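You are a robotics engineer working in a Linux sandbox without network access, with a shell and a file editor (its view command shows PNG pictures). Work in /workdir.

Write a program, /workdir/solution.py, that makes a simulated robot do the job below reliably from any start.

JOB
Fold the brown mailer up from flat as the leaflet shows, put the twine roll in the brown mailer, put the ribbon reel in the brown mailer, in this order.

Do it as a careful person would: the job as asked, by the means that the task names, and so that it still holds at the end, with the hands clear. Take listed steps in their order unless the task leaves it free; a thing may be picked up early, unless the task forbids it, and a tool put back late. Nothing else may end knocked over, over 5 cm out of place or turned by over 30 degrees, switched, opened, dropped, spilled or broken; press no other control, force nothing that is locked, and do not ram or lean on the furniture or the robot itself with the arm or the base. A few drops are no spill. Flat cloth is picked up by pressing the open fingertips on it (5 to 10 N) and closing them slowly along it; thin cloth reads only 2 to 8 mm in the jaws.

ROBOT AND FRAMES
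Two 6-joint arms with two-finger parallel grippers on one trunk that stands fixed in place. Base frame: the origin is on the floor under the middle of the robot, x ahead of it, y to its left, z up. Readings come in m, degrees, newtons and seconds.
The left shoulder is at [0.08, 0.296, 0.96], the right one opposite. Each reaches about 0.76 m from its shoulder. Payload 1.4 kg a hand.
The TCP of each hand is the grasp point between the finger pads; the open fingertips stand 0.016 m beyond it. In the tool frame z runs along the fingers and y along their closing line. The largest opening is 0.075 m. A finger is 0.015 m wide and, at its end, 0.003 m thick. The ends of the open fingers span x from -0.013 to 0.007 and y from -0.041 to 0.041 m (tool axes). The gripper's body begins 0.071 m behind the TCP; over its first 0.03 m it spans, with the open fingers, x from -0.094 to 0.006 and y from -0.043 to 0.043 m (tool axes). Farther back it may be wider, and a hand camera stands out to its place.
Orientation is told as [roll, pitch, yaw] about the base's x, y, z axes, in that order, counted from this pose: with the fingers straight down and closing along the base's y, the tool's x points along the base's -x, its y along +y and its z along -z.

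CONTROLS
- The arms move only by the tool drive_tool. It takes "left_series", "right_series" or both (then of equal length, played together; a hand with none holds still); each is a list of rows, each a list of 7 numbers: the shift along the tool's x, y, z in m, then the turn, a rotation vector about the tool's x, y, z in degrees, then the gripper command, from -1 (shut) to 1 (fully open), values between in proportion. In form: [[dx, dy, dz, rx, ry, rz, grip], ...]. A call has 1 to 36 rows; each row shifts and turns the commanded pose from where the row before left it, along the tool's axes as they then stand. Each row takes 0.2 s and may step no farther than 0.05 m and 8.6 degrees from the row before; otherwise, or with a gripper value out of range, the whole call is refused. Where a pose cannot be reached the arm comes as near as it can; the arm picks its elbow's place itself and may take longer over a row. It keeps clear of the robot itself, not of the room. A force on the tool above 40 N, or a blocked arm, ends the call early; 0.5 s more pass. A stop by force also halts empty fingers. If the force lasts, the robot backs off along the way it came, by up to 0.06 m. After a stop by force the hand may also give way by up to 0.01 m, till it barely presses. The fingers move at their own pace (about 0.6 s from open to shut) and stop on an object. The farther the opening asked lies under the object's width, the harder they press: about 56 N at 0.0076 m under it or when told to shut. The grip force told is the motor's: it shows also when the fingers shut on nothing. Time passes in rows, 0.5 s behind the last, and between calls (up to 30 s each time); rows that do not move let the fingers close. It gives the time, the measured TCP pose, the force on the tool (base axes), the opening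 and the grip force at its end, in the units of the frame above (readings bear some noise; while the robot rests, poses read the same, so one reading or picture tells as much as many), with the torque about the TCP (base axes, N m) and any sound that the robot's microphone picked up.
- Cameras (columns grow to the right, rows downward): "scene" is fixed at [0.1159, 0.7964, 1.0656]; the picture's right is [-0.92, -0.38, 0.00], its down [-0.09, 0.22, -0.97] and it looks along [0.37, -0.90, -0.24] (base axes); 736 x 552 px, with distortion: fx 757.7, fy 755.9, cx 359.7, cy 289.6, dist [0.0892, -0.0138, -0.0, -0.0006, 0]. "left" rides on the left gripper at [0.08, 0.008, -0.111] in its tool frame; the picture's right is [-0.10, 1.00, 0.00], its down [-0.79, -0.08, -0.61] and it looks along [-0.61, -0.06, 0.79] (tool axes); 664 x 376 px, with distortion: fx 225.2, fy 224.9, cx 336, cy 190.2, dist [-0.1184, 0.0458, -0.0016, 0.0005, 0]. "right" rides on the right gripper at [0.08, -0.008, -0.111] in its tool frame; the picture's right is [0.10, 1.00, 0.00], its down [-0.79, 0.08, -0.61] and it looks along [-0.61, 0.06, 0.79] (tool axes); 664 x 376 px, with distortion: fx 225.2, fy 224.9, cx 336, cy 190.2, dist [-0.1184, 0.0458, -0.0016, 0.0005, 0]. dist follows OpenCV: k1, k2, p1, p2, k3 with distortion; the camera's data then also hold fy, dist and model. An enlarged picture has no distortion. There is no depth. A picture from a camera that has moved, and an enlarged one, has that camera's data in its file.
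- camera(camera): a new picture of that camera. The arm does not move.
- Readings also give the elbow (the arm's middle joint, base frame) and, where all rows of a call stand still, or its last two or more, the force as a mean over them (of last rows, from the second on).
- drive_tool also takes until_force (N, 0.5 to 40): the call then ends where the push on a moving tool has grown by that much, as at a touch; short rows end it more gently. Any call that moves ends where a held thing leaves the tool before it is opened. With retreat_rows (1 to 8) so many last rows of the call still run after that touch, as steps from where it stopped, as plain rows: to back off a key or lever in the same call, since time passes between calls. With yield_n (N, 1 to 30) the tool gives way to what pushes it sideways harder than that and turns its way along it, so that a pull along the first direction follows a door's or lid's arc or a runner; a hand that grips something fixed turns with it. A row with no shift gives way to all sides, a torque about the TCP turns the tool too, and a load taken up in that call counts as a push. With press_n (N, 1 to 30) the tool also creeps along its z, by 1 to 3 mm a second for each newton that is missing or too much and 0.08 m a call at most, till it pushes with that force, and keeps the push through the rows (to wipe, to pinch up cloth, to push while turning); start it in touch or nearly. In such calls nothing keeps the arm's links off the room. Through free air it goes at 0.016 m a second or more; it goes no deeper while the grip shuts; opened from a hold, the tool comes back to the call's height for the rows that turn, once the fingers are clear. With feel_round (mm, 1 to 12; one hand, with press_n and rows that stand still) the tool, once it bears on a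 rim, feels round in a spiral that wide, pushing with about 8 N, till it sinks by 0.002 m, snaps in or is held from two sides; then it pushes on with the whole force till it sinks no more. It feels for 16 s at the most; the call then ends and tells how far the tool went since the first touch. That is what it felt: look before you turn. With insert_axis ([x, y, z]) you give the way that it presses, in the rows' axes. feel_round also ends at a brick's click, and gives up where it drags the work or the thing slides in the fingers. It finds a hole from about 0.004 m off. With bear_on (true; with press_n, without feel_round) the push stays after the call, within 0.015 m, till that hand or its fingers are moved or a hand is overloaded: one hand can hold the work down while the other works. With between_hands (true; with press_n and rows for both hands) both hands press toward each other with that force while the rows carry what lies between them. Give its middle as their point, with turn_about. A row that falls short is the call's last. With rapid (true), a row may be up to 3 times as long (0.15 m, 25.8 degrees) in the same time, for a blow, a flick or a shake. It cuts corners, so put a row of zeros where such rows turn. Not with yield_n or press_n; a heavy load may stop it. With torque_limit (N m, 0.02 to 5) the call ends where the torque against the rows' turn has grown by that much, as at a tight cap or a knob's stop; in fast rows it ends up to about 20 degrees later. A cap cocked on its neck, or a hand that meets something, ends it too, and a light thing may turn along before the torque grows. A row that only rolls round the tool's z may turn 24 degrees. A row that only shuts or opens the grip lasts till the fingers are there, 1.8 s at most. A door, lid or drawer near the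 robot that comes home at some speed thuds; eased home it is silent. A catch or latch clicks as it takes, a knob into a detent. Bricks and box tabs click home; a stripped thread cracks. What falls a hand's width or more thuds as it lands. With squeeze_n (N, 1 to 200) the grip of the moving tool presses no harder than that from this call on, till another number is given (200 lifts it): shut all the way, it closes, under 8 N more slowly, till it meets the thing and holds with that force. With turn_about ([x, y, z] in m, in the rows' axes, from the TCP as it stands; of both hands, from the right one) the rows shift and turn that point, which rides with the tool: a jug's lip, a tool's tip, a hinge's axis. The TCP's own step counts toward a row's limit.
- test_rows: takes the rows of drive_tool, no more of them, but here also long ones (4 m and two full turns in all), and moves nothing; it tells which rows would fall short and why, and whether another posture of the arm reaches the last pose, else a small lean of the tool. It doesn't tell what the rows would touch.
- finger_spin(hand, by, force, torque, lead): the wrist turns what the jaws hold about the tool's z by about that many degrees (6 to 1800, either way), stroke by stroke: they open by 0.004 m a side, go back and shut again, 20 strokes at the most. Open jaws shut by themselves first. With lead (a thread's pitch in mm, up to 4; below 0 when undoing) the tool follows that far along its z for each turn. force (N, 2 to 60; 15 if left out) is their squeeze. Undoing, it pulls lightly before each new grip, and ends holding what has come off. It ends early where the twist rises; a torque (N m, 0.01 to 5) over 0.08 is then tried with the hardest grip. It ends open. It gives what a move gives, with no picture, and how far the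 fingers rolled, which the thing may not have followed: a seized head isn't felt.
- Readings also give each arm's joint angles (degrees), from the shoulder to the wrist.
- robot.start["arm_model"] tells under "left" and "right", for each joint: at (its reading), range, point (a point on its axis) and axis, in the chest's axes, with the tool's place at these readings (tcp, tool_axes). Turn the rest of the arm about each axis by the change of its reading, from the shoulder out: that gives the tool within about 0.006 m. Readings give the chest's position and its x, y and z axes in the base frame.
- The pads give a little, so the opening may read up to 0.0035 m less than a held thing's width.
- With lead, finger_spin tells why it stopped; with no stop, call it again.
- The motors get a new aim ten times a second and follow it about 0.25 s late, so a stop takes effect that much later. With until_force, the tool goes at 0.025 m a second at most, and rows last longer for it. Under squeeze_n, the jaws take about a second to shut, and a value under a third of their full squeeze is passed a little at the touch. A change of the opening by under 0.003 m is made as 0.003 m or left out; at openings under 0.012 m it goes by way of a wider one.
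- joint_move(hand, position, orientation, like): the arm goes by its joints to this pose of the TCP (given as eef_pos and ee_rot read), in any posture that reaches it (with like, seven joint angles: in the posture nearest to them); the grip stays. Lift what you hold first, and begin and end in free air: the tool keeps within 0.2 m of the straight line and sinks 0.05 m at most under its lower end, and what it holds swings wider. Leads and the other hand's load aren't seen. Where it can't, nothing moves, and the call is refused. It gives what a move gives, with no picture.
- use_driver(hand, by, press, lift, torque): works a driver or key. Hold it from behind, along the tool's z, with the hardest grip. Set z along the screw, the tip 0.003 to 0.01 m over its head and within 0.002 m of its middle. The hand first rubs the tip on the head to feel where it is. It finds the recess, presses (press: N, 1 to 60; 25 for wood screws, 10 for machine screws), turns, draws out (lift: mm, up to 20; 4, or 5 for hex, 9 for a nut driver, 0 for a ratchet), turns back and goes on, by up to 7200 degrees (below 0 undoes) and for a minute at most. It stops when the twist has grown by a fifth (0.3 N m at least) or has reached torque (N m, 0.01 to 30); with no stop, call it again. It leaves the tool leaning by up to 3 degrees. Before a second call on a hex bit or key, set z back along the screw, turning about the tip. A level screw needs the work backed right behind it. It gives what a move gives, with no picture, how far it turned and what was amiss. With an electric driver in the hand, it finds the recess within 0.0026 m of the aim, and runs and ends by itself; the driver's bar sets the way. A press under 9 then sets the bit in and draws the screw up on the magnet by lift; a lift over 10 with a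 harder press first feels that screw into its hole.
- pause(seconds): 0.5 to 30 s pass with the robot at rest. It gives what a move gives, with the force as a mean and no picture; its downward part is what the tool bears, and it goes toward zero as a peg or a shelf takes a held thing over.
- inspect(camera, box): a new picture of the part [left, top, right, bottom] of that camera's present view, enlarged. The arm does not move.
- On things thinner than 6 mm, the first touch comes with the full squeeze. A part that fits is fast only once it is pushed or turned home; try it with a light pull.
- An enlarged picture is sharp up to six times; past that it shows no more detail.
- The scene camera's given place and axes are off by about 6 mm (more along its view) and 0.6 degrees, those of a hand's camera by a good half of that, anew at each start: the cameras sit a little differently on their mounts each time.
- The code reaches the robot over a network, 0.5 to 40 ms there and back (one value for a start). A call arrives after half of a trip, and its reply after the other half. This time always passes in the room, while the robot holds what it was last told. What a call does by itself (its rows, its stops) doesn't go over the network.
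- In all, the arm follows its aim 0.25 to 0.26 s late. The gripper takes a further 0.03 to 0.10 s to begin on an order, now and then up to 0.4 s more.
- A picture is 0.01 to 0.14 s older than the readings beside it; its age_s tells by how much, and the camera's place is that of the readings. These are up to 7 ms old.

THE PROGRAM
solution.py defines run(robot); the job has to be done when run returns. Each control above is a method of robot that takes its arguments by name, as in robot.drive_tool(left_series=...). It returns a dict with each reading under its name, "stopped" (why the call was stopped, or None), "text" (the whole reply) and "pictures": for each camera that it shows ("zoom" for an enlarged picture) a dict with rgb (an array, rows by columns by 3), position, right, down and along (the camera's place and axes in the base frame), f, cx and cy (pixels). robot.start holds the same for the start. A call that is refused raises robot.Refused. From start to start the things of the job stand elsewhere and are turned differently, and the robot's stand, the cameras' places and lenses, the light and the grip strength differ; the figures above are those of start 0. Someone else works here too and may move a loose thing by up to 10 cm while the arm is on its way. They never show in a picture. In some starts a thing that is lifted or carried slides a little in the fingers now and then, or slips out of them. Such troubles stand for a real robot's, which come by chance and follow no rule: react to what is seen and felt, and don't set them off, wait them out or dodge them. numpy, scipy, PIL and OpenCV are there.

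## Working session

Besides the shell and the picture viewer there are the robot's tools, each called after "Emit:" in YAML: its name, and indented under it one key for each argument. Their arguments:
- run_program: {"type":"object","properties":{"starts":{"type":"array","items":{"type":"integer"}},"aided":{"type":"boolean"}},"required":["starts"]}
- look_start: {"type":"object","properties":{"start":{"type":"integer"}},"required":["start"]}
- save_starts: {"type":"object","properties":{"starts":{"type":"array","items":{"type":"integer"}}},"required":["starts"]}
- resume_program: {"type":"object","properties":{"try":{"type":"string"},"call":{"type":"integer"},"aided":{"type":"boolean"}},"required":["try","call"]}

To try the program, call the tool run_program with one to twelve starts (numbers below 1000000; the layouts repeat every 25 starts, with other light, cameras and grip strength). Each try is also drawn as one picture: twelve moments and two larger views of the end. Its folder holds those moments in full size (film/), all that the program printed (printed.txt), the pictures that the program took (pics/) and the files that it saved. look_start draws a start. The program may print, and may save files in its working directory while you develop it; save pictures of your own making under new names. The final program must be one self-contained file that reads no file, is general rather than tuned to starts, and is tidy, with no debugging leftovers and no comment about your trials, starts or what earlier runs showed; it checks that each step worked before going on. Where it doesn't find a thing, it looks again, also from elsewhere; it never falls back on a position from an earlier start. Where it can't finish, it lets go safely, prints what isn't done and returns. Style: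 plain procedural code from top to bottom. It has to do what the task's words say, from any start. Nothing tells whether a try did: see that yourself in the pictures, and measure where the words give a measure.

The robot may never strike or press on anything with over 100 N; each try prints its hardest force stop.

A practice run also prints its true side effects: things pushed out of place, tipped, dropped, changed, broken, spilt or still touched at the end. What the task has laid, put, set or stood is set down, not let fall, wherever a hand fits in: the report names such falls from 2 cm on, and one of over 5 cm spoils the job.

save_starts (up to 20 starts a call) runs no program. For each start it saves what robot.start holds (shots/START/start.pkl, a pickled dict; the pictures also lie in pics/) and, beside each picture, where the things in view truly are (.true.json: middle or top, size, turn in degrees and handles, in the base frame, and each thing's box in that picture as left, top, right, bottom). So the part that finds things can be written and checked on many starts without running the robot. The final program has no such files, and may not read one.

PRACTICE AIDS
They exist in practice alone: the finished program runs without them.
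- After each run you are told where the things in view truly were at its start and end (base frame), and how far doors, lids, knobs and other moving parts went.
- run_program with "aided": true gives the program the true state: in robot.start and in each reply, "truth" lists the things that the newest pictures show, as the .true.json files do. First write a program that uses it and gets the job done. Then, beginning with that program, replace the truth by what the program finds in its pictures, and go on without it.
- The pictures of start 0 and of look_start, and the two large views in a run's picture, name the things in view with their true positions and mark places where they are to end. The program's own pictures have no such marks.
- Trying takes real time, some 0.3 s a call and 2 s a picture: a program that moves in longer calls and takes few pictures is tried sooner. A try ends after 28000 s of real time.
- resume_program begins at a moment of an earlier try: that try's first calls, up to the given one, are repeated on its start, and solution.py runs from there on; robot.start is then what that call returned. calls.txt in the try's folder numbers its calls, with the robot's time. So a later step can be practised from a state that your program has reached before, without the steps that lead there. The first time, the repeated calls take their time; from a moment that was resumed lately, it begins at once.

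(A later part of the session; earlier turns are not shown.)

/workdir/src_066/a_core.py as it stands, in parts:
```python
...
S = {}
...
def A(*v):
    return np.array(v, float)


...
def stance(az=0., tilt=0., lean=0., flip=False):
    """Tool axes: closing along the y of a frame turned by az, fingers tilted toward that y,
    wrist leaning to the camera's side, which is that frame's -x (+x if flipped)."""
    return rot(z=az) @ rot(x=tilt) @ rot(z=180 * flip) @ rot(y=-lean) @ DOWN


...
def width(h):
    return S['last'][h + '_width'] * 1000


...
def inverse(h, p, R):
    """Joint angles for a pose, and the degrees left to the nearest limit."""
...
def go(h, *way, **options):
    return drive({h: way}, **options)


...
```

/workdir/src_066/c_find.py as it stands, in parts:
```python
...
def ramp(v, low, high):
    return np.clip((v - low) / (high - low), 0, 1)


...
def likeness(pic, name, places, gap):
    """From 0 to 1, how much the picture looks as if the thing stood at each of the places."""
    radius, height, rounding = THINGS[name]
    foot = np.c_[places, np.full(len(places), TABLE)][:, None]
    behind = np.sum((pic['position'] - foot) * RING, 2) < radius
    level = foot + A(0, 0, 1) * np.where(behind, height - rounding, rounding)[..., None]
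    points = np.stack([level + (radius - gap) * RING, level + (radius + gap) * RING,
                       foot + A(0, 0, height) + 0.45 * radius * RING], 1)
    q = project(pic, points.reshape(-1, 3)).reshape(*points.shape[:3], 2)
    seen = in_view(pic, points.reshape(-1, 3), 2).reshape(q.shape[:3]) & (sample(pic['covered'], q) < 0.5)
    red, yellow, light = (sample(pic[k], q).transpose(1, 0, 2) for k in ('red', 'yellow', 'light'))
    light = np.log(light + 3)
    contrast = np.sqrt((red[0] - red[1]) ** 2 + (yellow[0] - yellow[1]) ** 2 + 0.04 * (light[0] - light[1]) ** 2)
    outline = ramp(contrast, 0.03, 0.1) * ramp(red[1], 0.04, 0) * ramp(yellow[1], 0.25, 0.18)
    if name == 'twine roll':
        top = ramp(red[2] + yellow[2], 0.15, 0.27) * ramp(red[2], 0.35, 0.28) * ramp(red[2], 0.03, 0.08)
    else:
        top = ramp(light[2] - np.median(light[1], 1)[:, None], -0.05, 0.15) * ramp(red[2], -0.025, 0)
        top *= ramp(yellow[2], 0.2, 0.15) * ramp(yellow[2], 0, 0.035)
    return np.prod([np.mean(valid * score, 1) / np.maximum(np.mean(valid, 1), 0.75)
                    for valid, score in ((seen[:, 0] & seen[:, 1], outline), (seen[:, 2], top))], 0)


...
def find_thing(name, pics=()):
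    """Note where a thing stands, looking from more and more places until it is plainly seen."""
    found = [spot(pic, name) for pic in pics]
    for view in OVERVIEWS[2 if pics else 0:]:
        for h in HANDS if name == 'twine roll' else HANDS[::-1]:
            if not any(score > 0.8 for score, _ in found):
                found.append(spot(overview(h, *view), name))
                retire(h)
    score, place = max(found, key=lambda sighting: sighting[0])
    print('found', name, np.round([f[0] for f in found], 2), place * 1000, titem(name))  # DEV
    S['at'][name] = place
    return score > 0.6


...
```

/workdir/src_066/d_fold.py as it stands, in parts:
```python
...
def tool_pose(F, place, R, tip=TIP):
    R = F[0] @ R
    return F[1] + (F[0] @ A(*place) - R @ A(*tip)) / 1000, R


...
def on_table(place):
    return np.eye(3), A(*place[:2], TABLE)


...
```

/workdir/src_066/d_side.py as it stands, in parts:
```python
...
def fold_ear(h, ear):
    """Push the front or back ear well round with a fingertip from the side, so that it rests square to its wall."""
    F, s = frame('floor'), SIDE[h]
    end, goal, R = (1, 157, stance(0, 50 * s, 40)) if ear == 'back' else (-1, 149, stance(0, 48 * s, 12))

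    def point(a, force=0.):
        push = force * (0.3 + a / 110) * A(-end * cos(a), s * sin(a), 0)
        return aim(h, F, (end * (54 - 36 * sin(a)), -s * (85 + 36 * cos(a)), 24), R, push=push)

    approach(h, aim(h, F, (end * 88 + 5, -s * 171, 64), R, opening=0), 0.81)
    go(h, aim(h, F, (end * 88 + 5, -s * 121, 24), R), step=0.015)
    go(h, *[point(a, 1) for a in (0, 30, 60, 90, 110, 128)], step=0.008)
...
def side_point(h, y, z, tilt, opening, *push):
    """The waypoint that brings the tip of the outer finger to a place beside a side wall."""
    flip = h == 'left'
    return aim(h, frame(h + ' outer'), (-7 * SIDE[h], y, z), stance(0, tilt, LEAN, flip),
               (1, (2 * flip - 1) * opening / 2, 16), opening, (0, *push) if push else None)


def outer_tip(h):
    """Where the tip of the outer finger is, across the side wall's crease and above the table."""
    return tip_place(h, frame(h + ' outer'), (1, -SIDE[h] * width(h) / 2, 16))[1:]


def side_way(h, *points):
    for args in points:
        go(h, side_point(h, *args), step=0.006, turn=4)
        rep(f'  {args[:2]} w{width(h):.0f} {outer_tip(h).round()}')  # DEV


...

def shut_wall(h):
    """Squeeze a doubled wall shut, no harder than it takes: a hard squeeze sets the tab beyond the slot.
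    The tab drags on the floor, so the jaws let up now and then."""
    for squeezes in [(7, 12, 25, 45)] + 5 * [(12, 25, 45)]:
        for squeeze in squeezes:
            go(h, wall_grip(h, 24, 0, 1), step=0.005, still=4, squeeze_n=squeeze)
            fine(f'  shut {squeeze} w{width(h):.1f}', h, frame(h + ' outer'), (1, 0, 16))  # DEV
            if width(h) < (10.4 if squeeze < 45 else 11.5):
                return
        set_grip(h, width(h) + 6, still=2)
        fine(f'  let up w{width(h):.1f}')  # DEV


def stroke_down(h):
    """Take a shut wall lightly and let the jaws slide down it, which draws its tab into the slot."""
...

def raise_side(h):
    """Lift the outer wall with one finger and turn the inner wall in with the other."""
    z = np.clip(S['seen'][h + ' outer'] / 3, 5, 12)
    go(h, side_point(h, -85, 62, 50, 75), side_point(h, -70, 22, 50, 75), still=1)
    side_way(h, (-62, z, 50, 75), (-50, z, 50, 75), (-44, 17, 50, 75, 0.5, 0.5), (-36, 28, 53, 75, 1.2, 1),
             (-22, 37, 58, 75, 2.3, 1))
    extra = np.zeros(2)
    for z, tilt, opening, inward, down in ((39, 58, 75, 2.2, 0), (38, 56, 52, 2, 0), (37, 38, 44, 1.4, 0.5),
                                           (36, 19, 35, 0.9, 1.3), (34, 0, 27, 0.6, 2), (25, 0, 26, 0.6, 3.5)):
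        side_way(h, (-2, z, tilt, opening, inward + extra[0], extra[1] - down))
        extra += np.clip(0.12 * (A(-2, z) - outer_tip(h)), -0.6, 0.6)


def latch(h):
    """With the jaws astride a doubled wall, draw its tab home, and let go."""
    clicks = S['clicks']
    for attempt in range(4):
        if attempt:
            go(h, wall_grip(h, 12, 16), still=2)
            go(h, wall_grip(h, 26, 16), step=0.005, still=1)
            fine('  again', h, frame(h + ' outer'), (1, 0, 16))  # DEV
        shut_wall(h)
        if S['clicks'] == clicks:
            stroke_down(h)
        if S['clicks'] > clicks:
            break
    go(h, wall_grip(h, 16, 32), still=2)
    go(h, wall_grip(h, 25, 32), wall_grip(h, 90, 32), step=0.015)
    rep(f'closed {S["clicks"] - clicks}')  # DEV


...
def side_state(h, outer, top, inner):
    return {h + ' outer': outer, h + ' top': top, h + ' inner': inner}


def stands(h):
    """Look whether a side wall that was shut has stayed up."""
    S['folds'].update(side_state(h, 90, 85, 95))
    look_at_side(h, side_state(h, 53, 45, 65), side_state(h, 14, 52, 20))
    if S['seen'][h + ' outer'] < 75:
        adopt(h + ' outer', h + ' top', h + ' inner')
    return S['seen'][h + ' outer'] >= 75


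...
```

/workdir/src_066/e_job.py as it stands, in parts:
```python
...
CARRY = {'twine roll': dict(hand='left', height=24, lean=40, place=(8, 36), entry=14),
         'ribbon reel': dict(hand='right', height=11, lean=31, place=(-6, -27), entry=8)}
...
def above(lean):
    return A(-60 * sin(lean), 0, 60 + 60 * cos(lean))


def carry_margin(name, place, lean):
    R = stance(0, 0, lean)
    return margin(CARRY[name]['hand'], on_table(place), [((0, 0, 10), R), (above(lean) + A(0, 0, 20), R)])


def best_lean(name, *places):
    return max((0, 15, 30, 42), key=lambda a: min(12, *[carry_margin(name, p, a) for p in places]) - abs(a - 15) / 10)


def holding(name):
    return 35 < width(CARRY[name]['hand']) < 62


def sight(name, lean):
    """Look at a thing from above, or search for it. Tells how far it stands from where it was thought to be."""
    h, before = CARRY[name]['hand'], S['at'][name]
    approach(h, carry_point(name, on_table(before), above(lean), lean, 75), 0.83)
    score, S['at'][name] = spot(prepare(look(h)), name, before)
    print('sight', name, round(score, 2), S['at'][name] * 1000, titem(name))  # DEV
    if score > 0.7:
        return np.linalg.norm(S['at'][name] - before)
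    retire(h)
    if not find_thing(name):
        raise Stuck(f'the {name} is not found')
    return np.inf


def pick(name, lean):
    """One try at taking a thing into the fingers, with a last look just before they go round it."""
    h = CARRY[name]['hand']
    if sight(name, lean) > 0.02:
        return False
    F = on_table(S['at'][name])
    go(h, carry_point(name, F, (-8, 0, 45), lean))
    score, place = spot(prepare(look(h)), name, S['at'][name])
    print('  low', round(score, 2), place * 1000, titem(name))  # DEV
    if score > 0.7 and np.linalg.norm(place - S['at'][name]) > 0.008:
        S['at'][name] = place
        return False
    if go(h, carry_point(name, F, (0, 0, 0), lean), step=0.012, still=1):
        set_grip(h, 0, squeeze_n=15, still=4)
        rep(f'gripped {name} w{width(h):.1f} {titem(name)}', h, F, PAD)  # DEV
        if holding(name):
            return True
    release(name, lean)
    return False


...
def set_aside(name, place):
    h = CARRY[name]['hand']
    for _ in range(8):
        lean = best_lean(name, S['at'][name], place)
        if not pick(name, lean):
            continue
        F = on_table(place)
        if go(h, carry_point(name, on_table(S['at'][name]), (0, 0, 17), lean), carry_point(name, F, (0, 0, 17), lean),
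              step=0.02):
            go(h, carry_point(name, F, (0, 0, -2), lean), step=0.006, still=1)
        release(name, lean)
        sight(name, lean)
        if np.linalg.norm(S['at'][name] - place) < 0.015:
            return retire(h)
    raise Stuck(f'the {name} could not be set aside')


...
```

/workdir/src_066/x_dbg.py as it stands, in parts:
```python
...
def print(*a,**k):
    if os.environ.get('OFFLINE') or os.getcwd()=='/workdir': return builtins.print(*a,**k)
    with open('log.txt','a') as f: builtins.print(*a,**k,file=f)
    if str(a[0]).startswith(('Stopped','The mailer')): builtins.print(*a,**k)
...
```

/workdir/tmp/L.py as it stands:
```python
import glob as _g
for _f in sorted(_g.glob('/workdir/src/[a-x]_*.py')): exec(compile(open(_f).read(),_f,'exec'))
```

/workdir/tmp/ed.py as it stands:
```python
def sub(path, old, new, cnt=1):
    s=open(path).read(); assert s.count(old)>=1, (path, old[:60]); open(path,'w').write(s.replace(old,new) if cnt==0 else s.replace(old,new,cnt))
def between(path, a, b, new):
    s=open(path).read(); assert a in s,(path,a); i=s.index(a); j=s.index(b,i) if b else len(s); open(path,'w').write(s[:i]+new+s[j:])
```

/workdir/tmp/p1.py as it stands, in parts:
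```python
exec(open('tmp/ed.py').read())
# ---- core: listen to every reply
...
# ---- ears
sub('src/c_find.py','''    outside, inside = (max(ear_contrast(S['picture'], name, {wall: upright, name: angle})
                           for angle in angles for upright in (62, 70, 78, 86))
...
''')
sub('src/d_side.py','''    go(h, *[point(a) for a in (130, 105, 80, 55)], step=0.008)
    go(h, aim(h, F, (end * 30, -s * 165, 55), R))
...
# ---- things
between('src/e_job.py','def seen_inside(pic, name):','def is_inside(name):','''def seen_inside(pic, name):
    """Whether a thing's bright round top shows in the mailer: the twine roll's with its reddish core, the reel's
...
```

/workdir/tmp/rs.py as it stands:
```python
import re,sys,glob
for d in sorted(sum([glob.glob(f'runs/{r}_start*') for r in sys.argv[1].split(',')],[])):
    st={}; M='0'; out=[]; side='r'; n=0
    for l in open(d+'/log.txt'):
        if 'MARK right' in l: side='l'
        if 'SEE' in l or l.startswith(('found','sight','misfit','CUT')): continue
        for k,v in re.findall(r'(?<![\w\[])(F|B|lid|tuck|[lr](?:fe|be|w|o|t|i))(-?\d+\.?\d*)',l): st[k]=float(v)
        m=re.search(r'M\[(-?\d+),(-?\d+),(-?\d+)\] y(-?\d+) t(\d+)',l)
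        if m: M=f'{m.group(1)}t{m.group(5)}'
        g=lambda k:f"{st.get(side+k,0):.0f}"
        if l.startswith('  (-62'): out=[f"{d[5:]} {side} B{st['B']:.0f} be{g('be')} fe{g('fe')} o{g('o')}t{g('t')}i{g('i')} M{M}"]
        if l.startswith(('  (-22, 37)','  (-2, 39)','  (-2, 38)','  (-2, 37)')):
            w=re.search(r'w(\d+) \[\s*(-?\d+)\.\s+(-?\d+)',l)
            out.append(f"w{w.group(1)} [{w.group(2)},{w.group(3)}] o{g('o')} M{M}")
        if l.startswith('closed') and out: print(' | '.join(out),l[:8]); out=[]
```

```bash
cd /workdir; cat > tmp/e67.py <<'E'
exec(open('tmp/ed.py').read())
sub('src/c_find.py',"""    outline = ramp(contrast, 0.03, 0.1) * ramp(red[1], 0.04, 0) * ramp(yellow[1], 0.25, 0.18)
    if name == 'twine roll':
        top = ramp(red[2] + yellow[2], 0.15, 0.27) * ramp(red[2], 0.35, 0.28) * ramp(red[2], 0.03, 0.08)
    else:
        top = ramp(light[2] - np.median(light[1], 1)[:, None], -0.05, 0.15) * ramp(red[2], -0.025, 0)
        top *= ramp(yellow[2], 0.2, 0.15) * ramp(yellow[2], 0, 0.035)
""","""    lamplight = np.clip(np.median(red[1] + yellow[1], 1)[:, None] / 4 + 0.015, 0, 0.05)
    outline = ramp(contrast, 0.03, 0.1) * ramp(red[1] - 2 * lamplight, 0.04, 0) * ramp(yellow[1], 0.25, 0.18)
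    red, yellow = red[2] - lamplight, yellow[2] - lamplight
    if name == 'twine roll':
        top = ramp(red + yellow, 0.15, 0.27) * ramp(red, 0.35, 0.28) * ramp(red, 0.03, 0.08)
    else:
        top = ramp(light[2] - np.median(light[1], 1)[:, None], -0.05, 0.15) * ramp(red, -0.025, 0)
        top *= ramp(yellow, 0.2, 0.15) * ramp(yellow, 0, 0.035)
""")
sub('src/c_find.py',"any(score > 0.8 for","any(score > 0.85 for")
sub('src/c_find.py',"return score > 0.6","return score > 0.7")
sub('src/e_job.py',"""    if score > 0.7:
        return np.linalg""","""    if score > 0.72:
        return np.linalg""")
sub('src/e_job.py',"if score > 0.7 and np","if score > 0.75 and np")
between('src/e_job.py',"def carry_margin(","def holding(",'''def carry_margin(name, place, lean):
    """The degrees to spare for taking a thing at a place. With its elbow folded far, the arm meets the trunk."""
    postures = [inverse(CARRY[name]['hand'], *tool_pose(on_table(place), point, stance(0, 0, lean)))
                for point in ((0, 0, 10), above(lean) + A(0, 0, 20))]
    return min(min(spare, 152 - q[2]) for q, spare in postures)


def plan_carry(name, place):
    """The lean with which a thing is carried farthest toward a place, and where that ends."""
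    start, options = S['at'][name], []
    for lean in (0, 8, 15, 20, 25, 30, 36, 42):
        for share in (1, 0.7, 0.4):
            stop = start + share * (place - start)
            spare = min(carry_margin(name, p, lean) for p in (start, stop))
            options.append((100 * min(spare, 4) + 50 * share + min(spare, 12) - abs(lean - 15) / 10, lean, stop))
    return max(options, key=lambda option: option[0])[1:]


''')
sub('src/e_job.py',"""        lean = best_lean(name, S['at'][name], place)
        if not pick(name, lean):
            continue
        F = on_table(place)
""","""        lean, stop = plan_carry(name, place)
        print('  hop', lean, stop)  # DEV
        if not pick(name, lean):
            continue
        F = on_table(stop)
""")
sub('src/d_side.py',"(-1, 149, stance","(-1, 141, stance")
between('src/d_side.py',"def raise_side(","def latch(",'''def raise_side(h, reach):
    """Lift the outer wall with one finger, to this far beyond its crease, and turn the inner wall in with the other.
    False if the jaws jam on them."""
    z = np.clip(S['seen'][h + ' outer'] / 3, 5, 12)
    go(h, side_point(h, -85, 62, 50, 75), side_point(h, -70, 22, 50, 75), still=1)
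    side_way(h, (-62, z, 50, 75), (-50, z, 50, 75), (-44, 17, 50, 75, 0.5, 0.5), (-36, 28, 53, 75, 1.2, 1),
             (-22, 37, 58, 75, 2.3, 1))
    extra = np.zeros(2)
    for z, tilt, opening, inward, down in ((39, 58, 75, 2.2, 0), (38, 56, 52, 2, 0), (37, 38, 44, 1.4, 0.5),
                                           (36, 19, 35, 0.9, 1.3), (34, 0, 27, 0.6, 2), (25, 0, 26, 0.6, 3.5)):
        side_way(h, (reach, z, tilt, opening, inward + extra[0], extra[1] - down))
        extra += np.clip(0.12 * (A(reach, z) - outer_tip(h)), -0.6, 0.6)
        if opening == 44 and width(h) > 52:
            side_way(h, (reach, 38, 50, 75), (-22, 42, 50, 75), (-60, 45, 50, 75), (-85, 62, 50, 75))
            return False
    return True


''')
sub('src/d_side.py',"""        shut_wall(h)
        if S['clicks'] == clicks:
            stroke_down(h)
""","""        shut_wall(h)
        if width(h) < 6.5:
            break
        if S['clicks'] == clicks:
            stroke_down(h)
""")
sub('src/d_side.py',"side_state(h, 53, 45, 65), side_state(h, 14, 52, 20))","side_state(h, 53, 45, 65), side_state(h, 45, 50, 25), side_state(h, 14, 52, 20))")
sub('src/d_side.py',"""        else:
            raise_side(h)
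        latch(h)
""","""        if up or raise_side(h, (3 if 'ear held at' in S else -2) + attempt):
            latch(h)
""")
E
python3 tmp/e67.py && ./mk.sh && cat tmp/fake.py | head -60; python3 tmp/rs.py 066 | head -40
```

```text
import os,sys; os.environ['OFFLINE']='1'
exec(open('tmp/L.py').read())
import glob,json,time,io,contextlib
class Refused(Exception): pass
class Kin:
    Refused=Refused
    def __init__(s,start):
        s.start=start; s.r={k:v for k,v in start.items() if k!='pictures'}; s.r.update(text='',stopped=None); s.cmd={}; s.t=0; s.bad=[]; s.calls=0
    def upd(s,h,p,R):
        s.cmd[h]=p,R; q,m=inverse(h,p,R)
        if m<0: s.bad.append((h,round(m),np.round(q).tolist(),np.round(p,2).tolist(),[f.function for f in __import__('inspect').stack()[2:9] if f.function not in ('f','drive','go','drive_tool','<lambda>')][:3]))
        s.r[h+'_eef_pos']=p; s.r[h+'_ee_rot']=Rotation.from_matrix(R@DOWN).as_euler('xyz',degrees=True); s.r[h+'_joint angles']=np.insert(q,2,0)
    def out(s): s.r['time_s']=s.t; s.calls+=1; return dict(s.r)
    def drive_tool(s,**kw):
        for h in HANDS:
            rows=kw.get(h+'_series')
            if not rows: continue
            assert len(rows)<=36
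            p,R=s.cmd.get(h) or reading(h)
            for r in rows:
                assert np.linalg.norm(r[:3])<=.05 and np.linalg.norm(r[3:6])<=8.6 and -1<=r[6]<=1,r
                p=p+R@r[:3]; R=R@rot(*r[3:6])
            s.upd(h,p,R); w=(r[6]+1)*37.5; fn=stack_names()
            if w<1: w=60 if 'crack' in fn else 9 if 'close_side' in fn else 50 if {'put_in','set_aside'}&set(fn) else 2.7
            s.r[h+'_width']=w/1000; s.t+=.2*len(rows)+.5
        return s.out()
    def joint_move(s,hand,position,orientation):
        s.upd(hand,A(*position),Rotation.from_euler('xyz',orientation,degrees=True).as_matrix()@DOWN); s.t+=2; return s.out()
    def pause(s,seconds): s.t+=seconds; return s.out()
def load(f):
    pic,X,folds,D=pickle.load(open(f,'rb')); S.update(D); read_colours(pic); pic['robot']=robot_mask(pic); return prepare(pic)
real_command=command
def command(h,p,R,push=None,at=None):
    out=real_command(h,p,R,push,at); fn=[]; f=sys._getframe()
    while f: fn.append(f.f_code.co_name); f=f.f_back
    if 'bear' in fn:
        q,m=inverse(h,*out)
        if m<0: S['robot'].r.bad.append((h,round(m),np.round(q).tolist(),np.round(out[0],2).tolist(),['pushed']))
        return p,R
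    return out
def stack_names():
    fn=[]; f=sys._getframe(1)
    while f: fn.append(f.f_code.co_name); f=f.f_back
    return fn
real_survey=survey; real_prepare=prepare
def one(n,verbose=False):
    global sticks_out,seen_inside,calibrate,overview_,find_thing,survey,observe,look,prepare,spot,keep,mark,rep,tX,titem
    st,T=shot(n); m=T['brown mailer']; items={k:A(*T[k]['centre'][:2]) for k in THINGS if k in T}
    prepare=real_prepare
    if os.path.exists(f'runs/053_start{n}/items.pkl'):
        S['at']=items; real_survey([load(f'runs/053_start{n}/v{k:03d}.pkl') for k in (2,3,4,5)]); edges,leaf=S['edges'],S['leaflet']
    else:
        c=(items['twine roll'][1]+items['ribbon reel'][1])/2; b=max(.66,max(p[:,0].max() for p in footprint(flat_pose(*m['centre'][:2],m['yaw']),{}))+.02,items['twine roll'][0]+.06,items['ribbon reel'][0]+.06)
        edges=(b-.42,b,c-.375,c+.375); leaf=(GRID[...,0]>b)&(abs(GRID[...,1]-c)<.22)
    def calibrate(): S['X']=flat_pose(*m['centre'][:2],m['yaw']); return True
    def find_thing(name,pics=()): S['at'].setdefault(name,items[name]); return True
    def survey(pics): S['edges'],S['leaflet']=edges,leaf
    def observe(h,*g): K.t+=1; S['seen']=dict(S['folds']); return 0
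    sticks_out=lambda h,w:False; seen_inside=lambda p,n:True; look=lambda h:None; prepare=lambda p:p; spot=lambda pic,name,near:(1,near); keep=lambda p:None; rep=lambda *a:None; tX=lambda:None; titem=lambda n:''
    marks=[]; mark=lambda name:marks.append((name,round(K.t)))
066_start101 r B84 be88 fe96 o12t45i19 M-3t0 | w75 [-23,37] o52 M-4t3 | w75 [-2,41] o87 M-5t0 | w52 [-0,38] o84 M-8t0 | w46 [2,36] o86 M-8t0 closed 1
066_start101 l B88 be87 fe96 o13t56i13 M1t0 | w75 [-22,38] o60 M1t0 | w75 [-2,41] o88 M1t0 | w60 [-2,35] o88 M1t0 | w45 [-1,35] o88 M2t0 closed 1
066_start106 r B84 be86 fe97 o11t47i17 M-4t0 | w75 [-24,37] o43 M-6t5 | w75 [-5,36] o69 M-8t2 | w62 [-11,28] o43 M-13t2 | w58 [-8,30] o50 M-13t0 closed 0
066_start106 r B87 be86 fe82 o44t19i19 M-2t0 | w75 [-16,42] o68 M-2t0 | w75 [-1,41] o85 M-5t0 | w69 [2,46] o90 M-5t0 | w43 [-9,34] o62 M-8t0 closed 0
066_start106 r B88 be86 fe96 o42t18i22 M-3t0 | w75 [-17,44] o68 M-2t0 | w75 [-1,42] o90 M-2t0 | w72 [-1,44] o90 M-2t0 | w44 [-12,25] o58 M-3t0 closed 0
066_start106 r B85 be86 fe90 o33t30i42 M-3t0 | w75 [-16,45] o69 M-3t0 | w75 [0,43] o90 M-4t0 | w59 [-0,37] o88 M-5t0 | w44 [1,38] o88 M-5t0 closed 0
066_start109 r B88 be84 fe93 o14t48i14 M-5t0 | w74 [-22,40] o57 M-6t2 | w74 [-1,42] o86 M-6t0 | w54 [0,39] o84 M-9t0 | w44 [-2,37] o83 M-10t0 closed 1
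066_start109 l B88 be87 fe97 o11t52i15 M1t0 | w75 [-24,37] o52 M1t1 | w75 [-1,41] o89 M1t0 | w58 [-2,36] o89 M1t1 | w43 [-0,35] o90 M1t0 closed 1
066_start110 r B85 be86 fe94 o12t52i13 M-3t0 | w74 [-22,37] o52 M-4t3 | w74 [1,42] o88 M-5t0 | w52 [0,35] o82 M-7t0 | w46 [1,36] o82 M-7t0 closed 1
066_start110 l B87 be88 fe96 o13t53i13 M0t1 | w75 [-23,37] o56 M1t1 | w75 [-0,41] o90 M1t1 | w57 [-2,37] o90 M2t0 | w44 [-1,35] o90 M2t0 closed 1
066_start111 r B85 be85 fe97 o13t50i14 M-3t0 | w75 [-25,38] o46 M-4t4 | w75 [-4,39] o78 M-5t0 | w52 [0,39] o81 M-7t1 | w43 [1,38] o81 M-7t0 closed 0
066_start111 r B87 be86 fe87 o51t57i47 M-2t0 | w74 [-17,44] o66 M-3t0 | w74 [-0,42] o86 M-4t0 | w57 [-2,39] o84 M-6t0 | w44 [-2,33] o74 M-7t0 closed 1
066_start111 l B90 be79 fe95 o10t54i14 M1t1 | w75 [-22,39] o59 M0t1 | w75 [-1,41] o90 M0t1 | w54 [-2,38] o90 M0t1 | w46 [-1,34] o90 M0t1 closed 1
066_start112 r B83 be82 fe96 o13t46i15 M-3t0 | w75 [-20,38] o58 M-4t3 | w75 [1,39] o87 M-5t0 | w61 [0,36] o82 M-7t1 | w45 [1,36] o84 M-8t0 closed 1
066_start112 l B87 be90 fe96 o11t54i16 M2t0 | w75 [-26,38] o50 M2t1 | w75 [-3,43] o86 M2t0 | w54 [-2,40] o86 M2t0 | w46 [-2,37] o86 M2t0 closed 1
066_start116 r B85 be84 fe94 o12t48i17 M-6t0 | w75 [-23,36] o49 M-9t4 | w75 [-3,38] o77 M-10t0 | w54 [-1,37] o79 M-11t0 | w45 [1,36] o79 M-12t0 closed 1
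066_start116 l B87 be90 fe95 o11t48i16 M2t0 | w75 [-25,39] o50 M2t1 | w75 [-3,43] o86 M2t1 | w56 [-3,38] o86 M2t1 | w44 [-1,37] o90 M2t0 closed 1
066_start118 r B85 be86 fe98 o12t50i13 M-4t0 | w75 [-25,36] o47 M-5t3 | w75 [-2,38] o82 M-6t0 | w54 [-0,36] o82 M-8t0 | w46 [1,36] o84 M-8t0 closed 1
066_start118 l B87 be86 fe99 o12t54i12 M2t0 | w75 [-23,38] o55 M2t1 | w75 [-0,42] o90 M2t1 | w54 [-1,36] o90 M2t1 | w46 [-1,33] o90 M2t0 closed 1
066_start119 r B82 be85 fe96 o12t50i13 M-2t0 | w75 [-22,37] o53 M-4t4 | w75 [0,38] o87 M-5t0 | w54 [1,36] o83 M-7t0 | w46 [1,36] o83 M-8t0 closed 1
066_start119 l B88 be88 fe100 o12t55i15 M2t0 | w75 [-26,40] o53 M2t1 | w74 [-3,45] o87 M2t0 | w54 [-3,38] o87 M2t1 | w44 [-2,35] o89 M2t0 closed 1
066_start120 r B87 be89 fe98 o12t52i15 M-2t0 | w74 [-23,36] o50 M-3t4 | w74 [1,38] o86 M-6t0 | w57 [0,35] o81 M-9t0 | w45 [2,36] o83 M-9t0 closed 0
066_start120 r B89 be90 fe90 o52t54i65 M0t3 | w75 [-18,43] o71 M0t3 | w75 [-0,41] o90 M-3t0 | w54 [-0,37] o86 M-5t0 | w43 [-4,31] o76 M-6t0 closed 1
066_start120 l B90 be85 fe96 o13t50i15 M2t0 | w75 [-24,37] o54 M2t1 | w75 [-2,41] o87 M2t0 | w57 [-1,37] o87 M2t0 | w46 [-1,35] o89 M2t0 closed 1
```

```bash
cd /workdir; time python3 tmp/fake.py "[0,19,3,13,21]" v 2>&1 | grep -v "^  \|^ajar\|^grasp\|^slide" | cut -c1-230 | tail -50
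```

```text
#0 [0.504, 0.139] 169.0 [ 0.3   0.74 -0.3   0.48] t 1536 calls 914 cpu 11 
[('ready', 15), ('room', 31), ('station', 72), ('front', 174), ('back', 281), ('turned', 340), ('ajar', 404), ('ears', 546), ('clamped', 570), ('right', 904), ('left', 1480), ('twine', 1508), ('ribbo', 1536)]
#19 [0.387, 0.114] 49.0 [ 0.24  0.66 -0.25  0.5 ] t 1526 calls 914 cpu 11 
[('ready', 15), ('room', 15), ('station', 88), ('front', 189), ('back', 292), ('turned', 337), ('ajar', 401), ('ears', 543), ('clamped', 567), ('right', 898), ('left', 1470), ('twine', 1498), ('ribbo', 1526)]
#3 [0.489, -0.023] -95.0 [ 0.34  0.76 -0.39  0.36] t 1572 calls 927 cpu 14 
[('ready', 15), ('room', 32), ('station', 122), ('front', 225), ('back', 332), ('turned', 377), ('ajar', 440), ('ears', 583), ('clamped', 607), ('right', 938), ('left', 1517), ('twine', 1544), ('ribbo', 1572)]
#13 [0.419, 0.014] -22.0 [ 0.24  0.66 -0.33  0.42] t 1536 calls 923 cpu 11 
[('ready', 15), ('room', 15), ('station', 98), ('front', 199), ('back', 303), ('turned', 348), ('ajar', 411), ('ears', 554), ('clamped', 578), ('right', 908), ('left', 1480), ('twine', 1508), ('ribbo', 1536)]
#21 [0.521, -0.139] 114.0 [ 0.27  0.72 -0.41  0.34] t 1537 calls 922 cpu 11 
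[('ready', 15), ('room', 42), ('station', 84), ('front', 185), ('back', 289), ('turned', 351), ('ajar', 414), ('ears', 557), ('clamped', 581), ('right', 908), ('left', 1480), ('twine', 1508), ('ribbo', 1537)]
real	0m58.662s
user	0m58.226s
sys	0m0.283s
```

```bash
cd /workdir; cp -r src src_067
```

```text
(no output)
```

Emit:
run_program:
  starts: [106,113,121,111,125,127,128,130,132,139,147,149]
  aided: true

```text
start 106: the program ran to its end; ended at 1257 s after 812 calls; force stops 0; side effects: none; picture: runs/067_start106/film.png
truly, at the start (base frame, m): brown mailer middle [0.438, -0.144, 0.741], turned -55.0 degrees; twine roll middle [0.459, 0.229, 0.759], turned 170.0 degrees; brown mailer inside top [0.442, -0.142, 0.743], turned -55.0 degrees; ribbon reel middle [0.491, -0.386, 0.75], turned 157.0 degrees; wooden tray middle [0.515, 0.445, 0.754], turned -90.0 degrees; brown mailer right front ear middle [0.438, -0.276, 0.741], turned to -0.0 degrees (shut 90.0, open 0.0); brown mailer front wall middle [0.375, -0.189, 0.741], turned to 0.0 degrees (shut 90.0, open 0.0); brown mailer right wall top middle [0.522, -0.262, 0.741], turned to -0.0 degrees (shut 90.0, open 0.0); brown mailer right inner wall middle [0.539, -0.286, 0.741], turned to -0.0 degrees (shut 90.0, open 0.0); brown mailer right outer wall middle [0.505, -0.238, 0.741], turned to -0.0 degrees (shut 90.0, open 0.0)
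truly, at the end (base frame, m): brown mailer middle [0.474, -0.026, 0.742], turned -90.0 degrees; twine roll middle [0.482, 0.011, 0.762], turned 169.0 degrees; brown mailer inside top [0.478, -0.026, 0.743], turned -90.0 degrees; ribbon reel middle [0.469, -0.052, 0.753], turned 154.0 degrees; brown mailer right lid wing middle [0.528, -0.122, 0.845], turned to -1.2 degrees (shut 90.0, open 0.0); wooden tray middle [0.515, 0.445, 0.754], turned -90.0 degrees; brown mailer right wall top middle [0.474, -0.111, 0.794], turned to 93.3 degrees (shut 90.0, open 0.0); brown mailer right outer wall middle [0.474, -0.115, 0.768], turned to 89.5 degrees (shut 90.0, open 0.0); brown mailer right inner wall middle [0.474, -0.108, 0.768], turned to 85.9 degrees (shut 90.0, open 0.0); brown mailer left lid wing middle [0.527, 0.07, 0.845], turned to 0.2 degrees (shut 90.0, open 0.0); brown mailer left wall top middle [0.474, 0.059, 0.794], turned to 95.0 degrees (shut 90.0, open 0.0); brown mailer tuck flap middle [0.523, -0.026, 0.916], turned to 16.4 degrees (shut 90.0, open 0.0); brown mailer left outer wall middle [0.474, 0.062, 0.768], turned to 89.5 degrees (shut 90.0, open 0.0); brown mailer left inner wall middle [0.474, 0.055, 0.768], turned to 84.2 degrees (shut 90.0, open 0.0); brown mailer front wall middle [0.422, -0.026, 0.768], turned to 89.5 degrees (shut 90.0, open 0.0); brown mailer lid middle [0.527, -0.026, 0.844], turned to -1.2 degrees (shut 90.0, open 0.0)
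truly, parts that move: brown mailer right front ear turns from 90 (shut) to 0 (open) degrees: -0 at the start, -23.4 to 151.1 on the way, 89.4 at the end; brown mailer front wall turns from 90 (shut) to 0 (open) degrees: 0 at the start, 0 to 144.6 on the way, 89.5 at the end; brown mailer right wall top turns from 90 (shut) to 0 (open) degrees: -0 at the start, -0.4 to 98 on the way, 93.3 at the end; brown mailer right inner wall turns from 90 (shut) to 0 (open) degrees: -0 at the start, -0.3 to 109.9 on the way, 85.9 at the end; brown mailer right outer wall turns from 90 (shut) to 0 (open) degrees: -0 at the start, -0.2 to 90.4 on the way, 89.5 at the end; brown mailer left inner wall turns from 90 (shut) to 0 (open) degrees: -0 at the start, -0.2 to 110.6 on the way, 84.2 at the end; brown mailer left lid wing turns from 90 (shut) to 0 (open) degrees: 0 at the start, 0 to 0.4 on the way, 0.2 at the end; brown mailer left wall top turns from 90 (shut) to 0 (open) degrees: -0 at the start, -0 to 99.1 on the way, 95 at the end
The mailer is folded, with the twine roll and the ribbon reel in it.

start 113: the program ran to its end; ended at 1106 s after 729 calls; force stops 0; side effects: none; picture: runs/067_start113/film.png
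truly, at the start (base frame, m): brown mailer middle [0.419, 0.014, 0.741], turned -22.0 degrees; twine roll middle [0.48, 0.331, 0.759], turned 39.0 degrees; brown mailer inside top [0.42, 0.018, 0.743], turned -22.0 degrees; ribbon reel middle [0.32, -0.25, 0.75], turned -41.0 degrees; brown mailer front wall middle [0.389, -0.058, 0.741], turned to 0.0 degrees (shut 90.0, open 0.0); brown mailer left front ear middle [0.29, -0.016, 0.741], turned to -0.0 degrees (shut 90.0, open 0.0); brown mailer right front ear middle [0.489, -0.098, 0.741], turned to -0.0 degrees (shut 90.0, open 0.0); brown mailer left outer wall middle [0.312, 0.057, 0.741], turned to -0.0 degrees (shut 90.0, open 0.0); wooden tray middle [0.465, 0.595, 0.754], turned -90.0 degrees; brown mailer left wall top middle [0.285, 0.069, 0.741], turned to -0.0 degrees (shut 90.0, open 0.0); brown mailer left inner wall middle [0.258, 0.08, 0.741], turned to -0.0 degrees (shut 90.0, open 0.0); brown mailer right outer wall middle [0.525, -0.03, 0.741], turned to -0.0 degrees (shut 90.0, open 0.0); brown mailer right wall top middle [0.553, -0.041, 0.741], turned to -0.0 degrees (shut 90.0, open 0.0); brown mailer back wall middle [0.448, 0.086, 0.741], turned to -0.0 degrees (shut 90.0, open 0.0); brown mailer left back ear middle [0.348, 0.125, 0.741], turned to 0.0 degrees (shut 90.0, open 0.0); brown mailer right inner wall middle [0.58, -0.052, 0.741], turned to -0.0 degrees (shut 90.0, open 0.0)
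truly, at the end (base frame, m): brown mailer middle [0.451, 0.024, 0.742], turned -91.0 degrees; twine roll middle [0.46, 0.062, 0.762], turned 37.0 degrees; brown mailer inside top [0.455, 0.024, 0.743], turned -91.0 degrees; ribbon reel middle [0.447, 0.001, 0.753], turned -44.0 degrees; brown mailer left lid wing middle [0.506, 0.119, 0.845], turned to 0.2 degrees (shut 90.0, open 0.0); brown mailer left wall top middle [0.453, 0.109, 0.794], turned to 95.0 degrees (shut 90.0, open 0.0); brown mailer left outer wall middle [0.453, 0.113, 0.768], turned to 89.5 degrees (shut 90.0, open 0.0); brown mailer left inner wall middle [0.453, 0.105, 0.768], turned to 84.2 degrees (shut 90.0, open 0.0); brown mailer right lid wing middle [0.502, -0.073, 0.845], turned to -0.9 degrees (shut 90.0, open 0.0); brown mailer right wall top middle [0.449, -0.061, 0.794], turned to 93.1 degrees (shut 90.0, open 0.0); brown mailer tuck flap middle [0.498, 0.023, 0.916], turned to 16.8 degrees (shut 90.0, open 0.0); brown mailer right outer wall middle [0.449, -0.064, 0.768], turned to 89.5 degrees (shut 90.0, open 0.0); brown mailer right inner wall middle [0.449, -0.057, 0.768], turned to 86.1 degrees (shut 90.0, open 0.0); wooden tray middle [0.465, 0.595, 0.754], turned -90.0 degrees; brown mailer front wall middle [0.4, 0.025, 0.768], turned to 89.6 degrees (shut 90.0, open 0.0); brown mailer lid middle [0.504, 0.023, 0.844], turned to -0.1 degrees (shut 90.0, open 0.0)
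truly, parts that move: brown mailer front wall turns from 90 (shut) to 0 (open) degrees: 0 at the start, 0 to 147.1 on the way, 89.6 at the end; brown mailer left front ear turns from 90 (shut) to 0 (open) degrees: -0 at the start, -29 to 157.1 on the way, 89.4 at the end; brown mailer right front ear turns from 90 (shut) to 0 (open) degrees: -0 at the start, -29 to 153.8 on the way, 89.4 at the end; brown mailer left outer wall turns from 90 (shut) to 0 (open) degrees: -0 at the start, -0.2 to 90.5 on the way, 89.5 at the end; brown mailer left wall top turns from 90 (shut) to 0 (open) degrees: -0 at the start, -0 to 98.6 on the way, 95 at the end; brown mailer left inner wall turns from 90 (shut) to 0 (open) degrees: -0 at the start, -0 to 110.7 on the way, 84.2 at the end; brown mailer right outer wall turns from 90 (shut) to 0 (open) degrees: -0 at the start, -0.2 to 90.5 on the way, 89.5 at the end; brown mailer right wall top turns from 90 (shut) to 0 (open) degrees: -0 at the start, -0.1 to 98.3 on the way, 93.1 at the end
The mailer is folded, with the twine roll and the ribbon reel in it.

start 121: the program ran to its end; ended at 1193 s after 774 calls; force stops 0; side effects: none; picture: runs/067_start121/film.png
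truly, at the start (base frame, m): brown mailer middle [0.521, -0.139, 0.741], turned 114.0 degrees; twine roll middle [0.442, 0.263, 0.759], turned -50.0 degrees; brown mailer inside top [0.517, -0.141, 0.743], turned 114.0 degrees; ribbon reel middle [0.344, -0.349, 0.75], turned 116.0 degrees; brown mailer tuck flap middle [0.313, -0.231, 0.741], turned to -0.0 degrees (shut 90.0, open 0.0); brown mailer lid middle [0.379, -0.202, 0.741], turned to -0.0 degrees (shut 90.0, open 0.0); brown mailer left lid wing middle [0.417, -0.29, 0.741], turned to 0.0 degrees (shut 90.0, open 0.0); brown mailer right lid wing middle [0.34, -0.114, 0.741], turned to 0.0 degrees (shut 90.0, open 0.0); brown mailer back wall middle [0.449, -0.171, 0.741], turned to -0.0 degrees (shut 90.0, open 0.0); brown mailer left back ear middle [0.494, -0.268, 0.741], turned to 0.0 degrees (shut 90.0, open 0.0); brown mailer right back ear middle [0.408, -0.072, 0.741], turned to 0.0 degrees (shut 90.0, open 0.0); brown mailer right inner wall middle [0.451, 0.02, 0.741], turned to -0.0 degrees (shut 90.0, open 0.0); brown mailer right wall top middle [0.463, -0.007, 0.741], turned to -0.0 degrees (shut 90.0, open 0.0); brown mailer left outer wall middle [0.567, -0.245, 0.741], turned to -0.0 degrees (shut 90.0, open 0.0); brown mailer right outer wall middle [0.475, -0.034, 0.741], turned to -0.0 degrees (shut 90.0, open 0.0); brown mailer left wall top middle [0.579, -0.272, 0.741], turned to -0.0 degrees (shut 90.0, open 0.0)
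truly, at the end (base frame, m): brown mailer middle [0.44, -0.002, 0.741], turned -91.0 degrees; twine roll middle [0.453, 0.032, 0.762], turned -52.0 degrees; brown mailer inside top [0.444, -0.002, 0.743], turned -91.0 degrees; ribbon reel middle [0.433, -0.027, 0.753], turned 116.0 degrees; brown mailer right lid wing middle [0.491, -0.1, 0.845], turned to -0.7 degrees (shut 90.0, open 0.0); wooden tray middle [0.465, 0.495, 0.754], turned -90.0 degrees; brown mailer left lid wing middle [0.495, 0.093, 0.845], turned to 0.2 degrees (shut 90.0, open 0.0); brown mailer right wall top middle [0.438, -0.088, 0.794], turned to 92.9 degrees (shut 90.0, open 0.0); brown mailer left wall top middle [0.442, 0.083, 0.794], turned to 94.9 degrees (shut 90.0, open 0.0); brown mailer right outer wall middle [0.438, -0.091, 0.768], turned to 89.5 degrees (shut 90.0, open 0.0); brown mailer right inner wall middle [0.438, -0.084, 0.768], turned to 86.3 degrees (shut 90.0, open 0.0); brown mailer left outer wall middle [0.442, 0.086, 0.768], turned to 89.5 degrees (shut 90.0, open 0.0); brown mailer left inner wall middle [0.442, 0.079, 0.768], turned to 84.3 degrees (shut 90.0, open 0.0); brown mailer right back ear middle [0.468, -0.088, 0.767], turned to 89.4 degrees (shut 90.0, open 0.0); brown mailer tuck flap middle [0.488, -0.003, 0.916], turned to 16.0 degrees (shut 90.0, open 0.0); brown mailer lid middle [0.493, -0.003, 0.844], turned to -0.4 degrees (shut 90.0, open 0.0)
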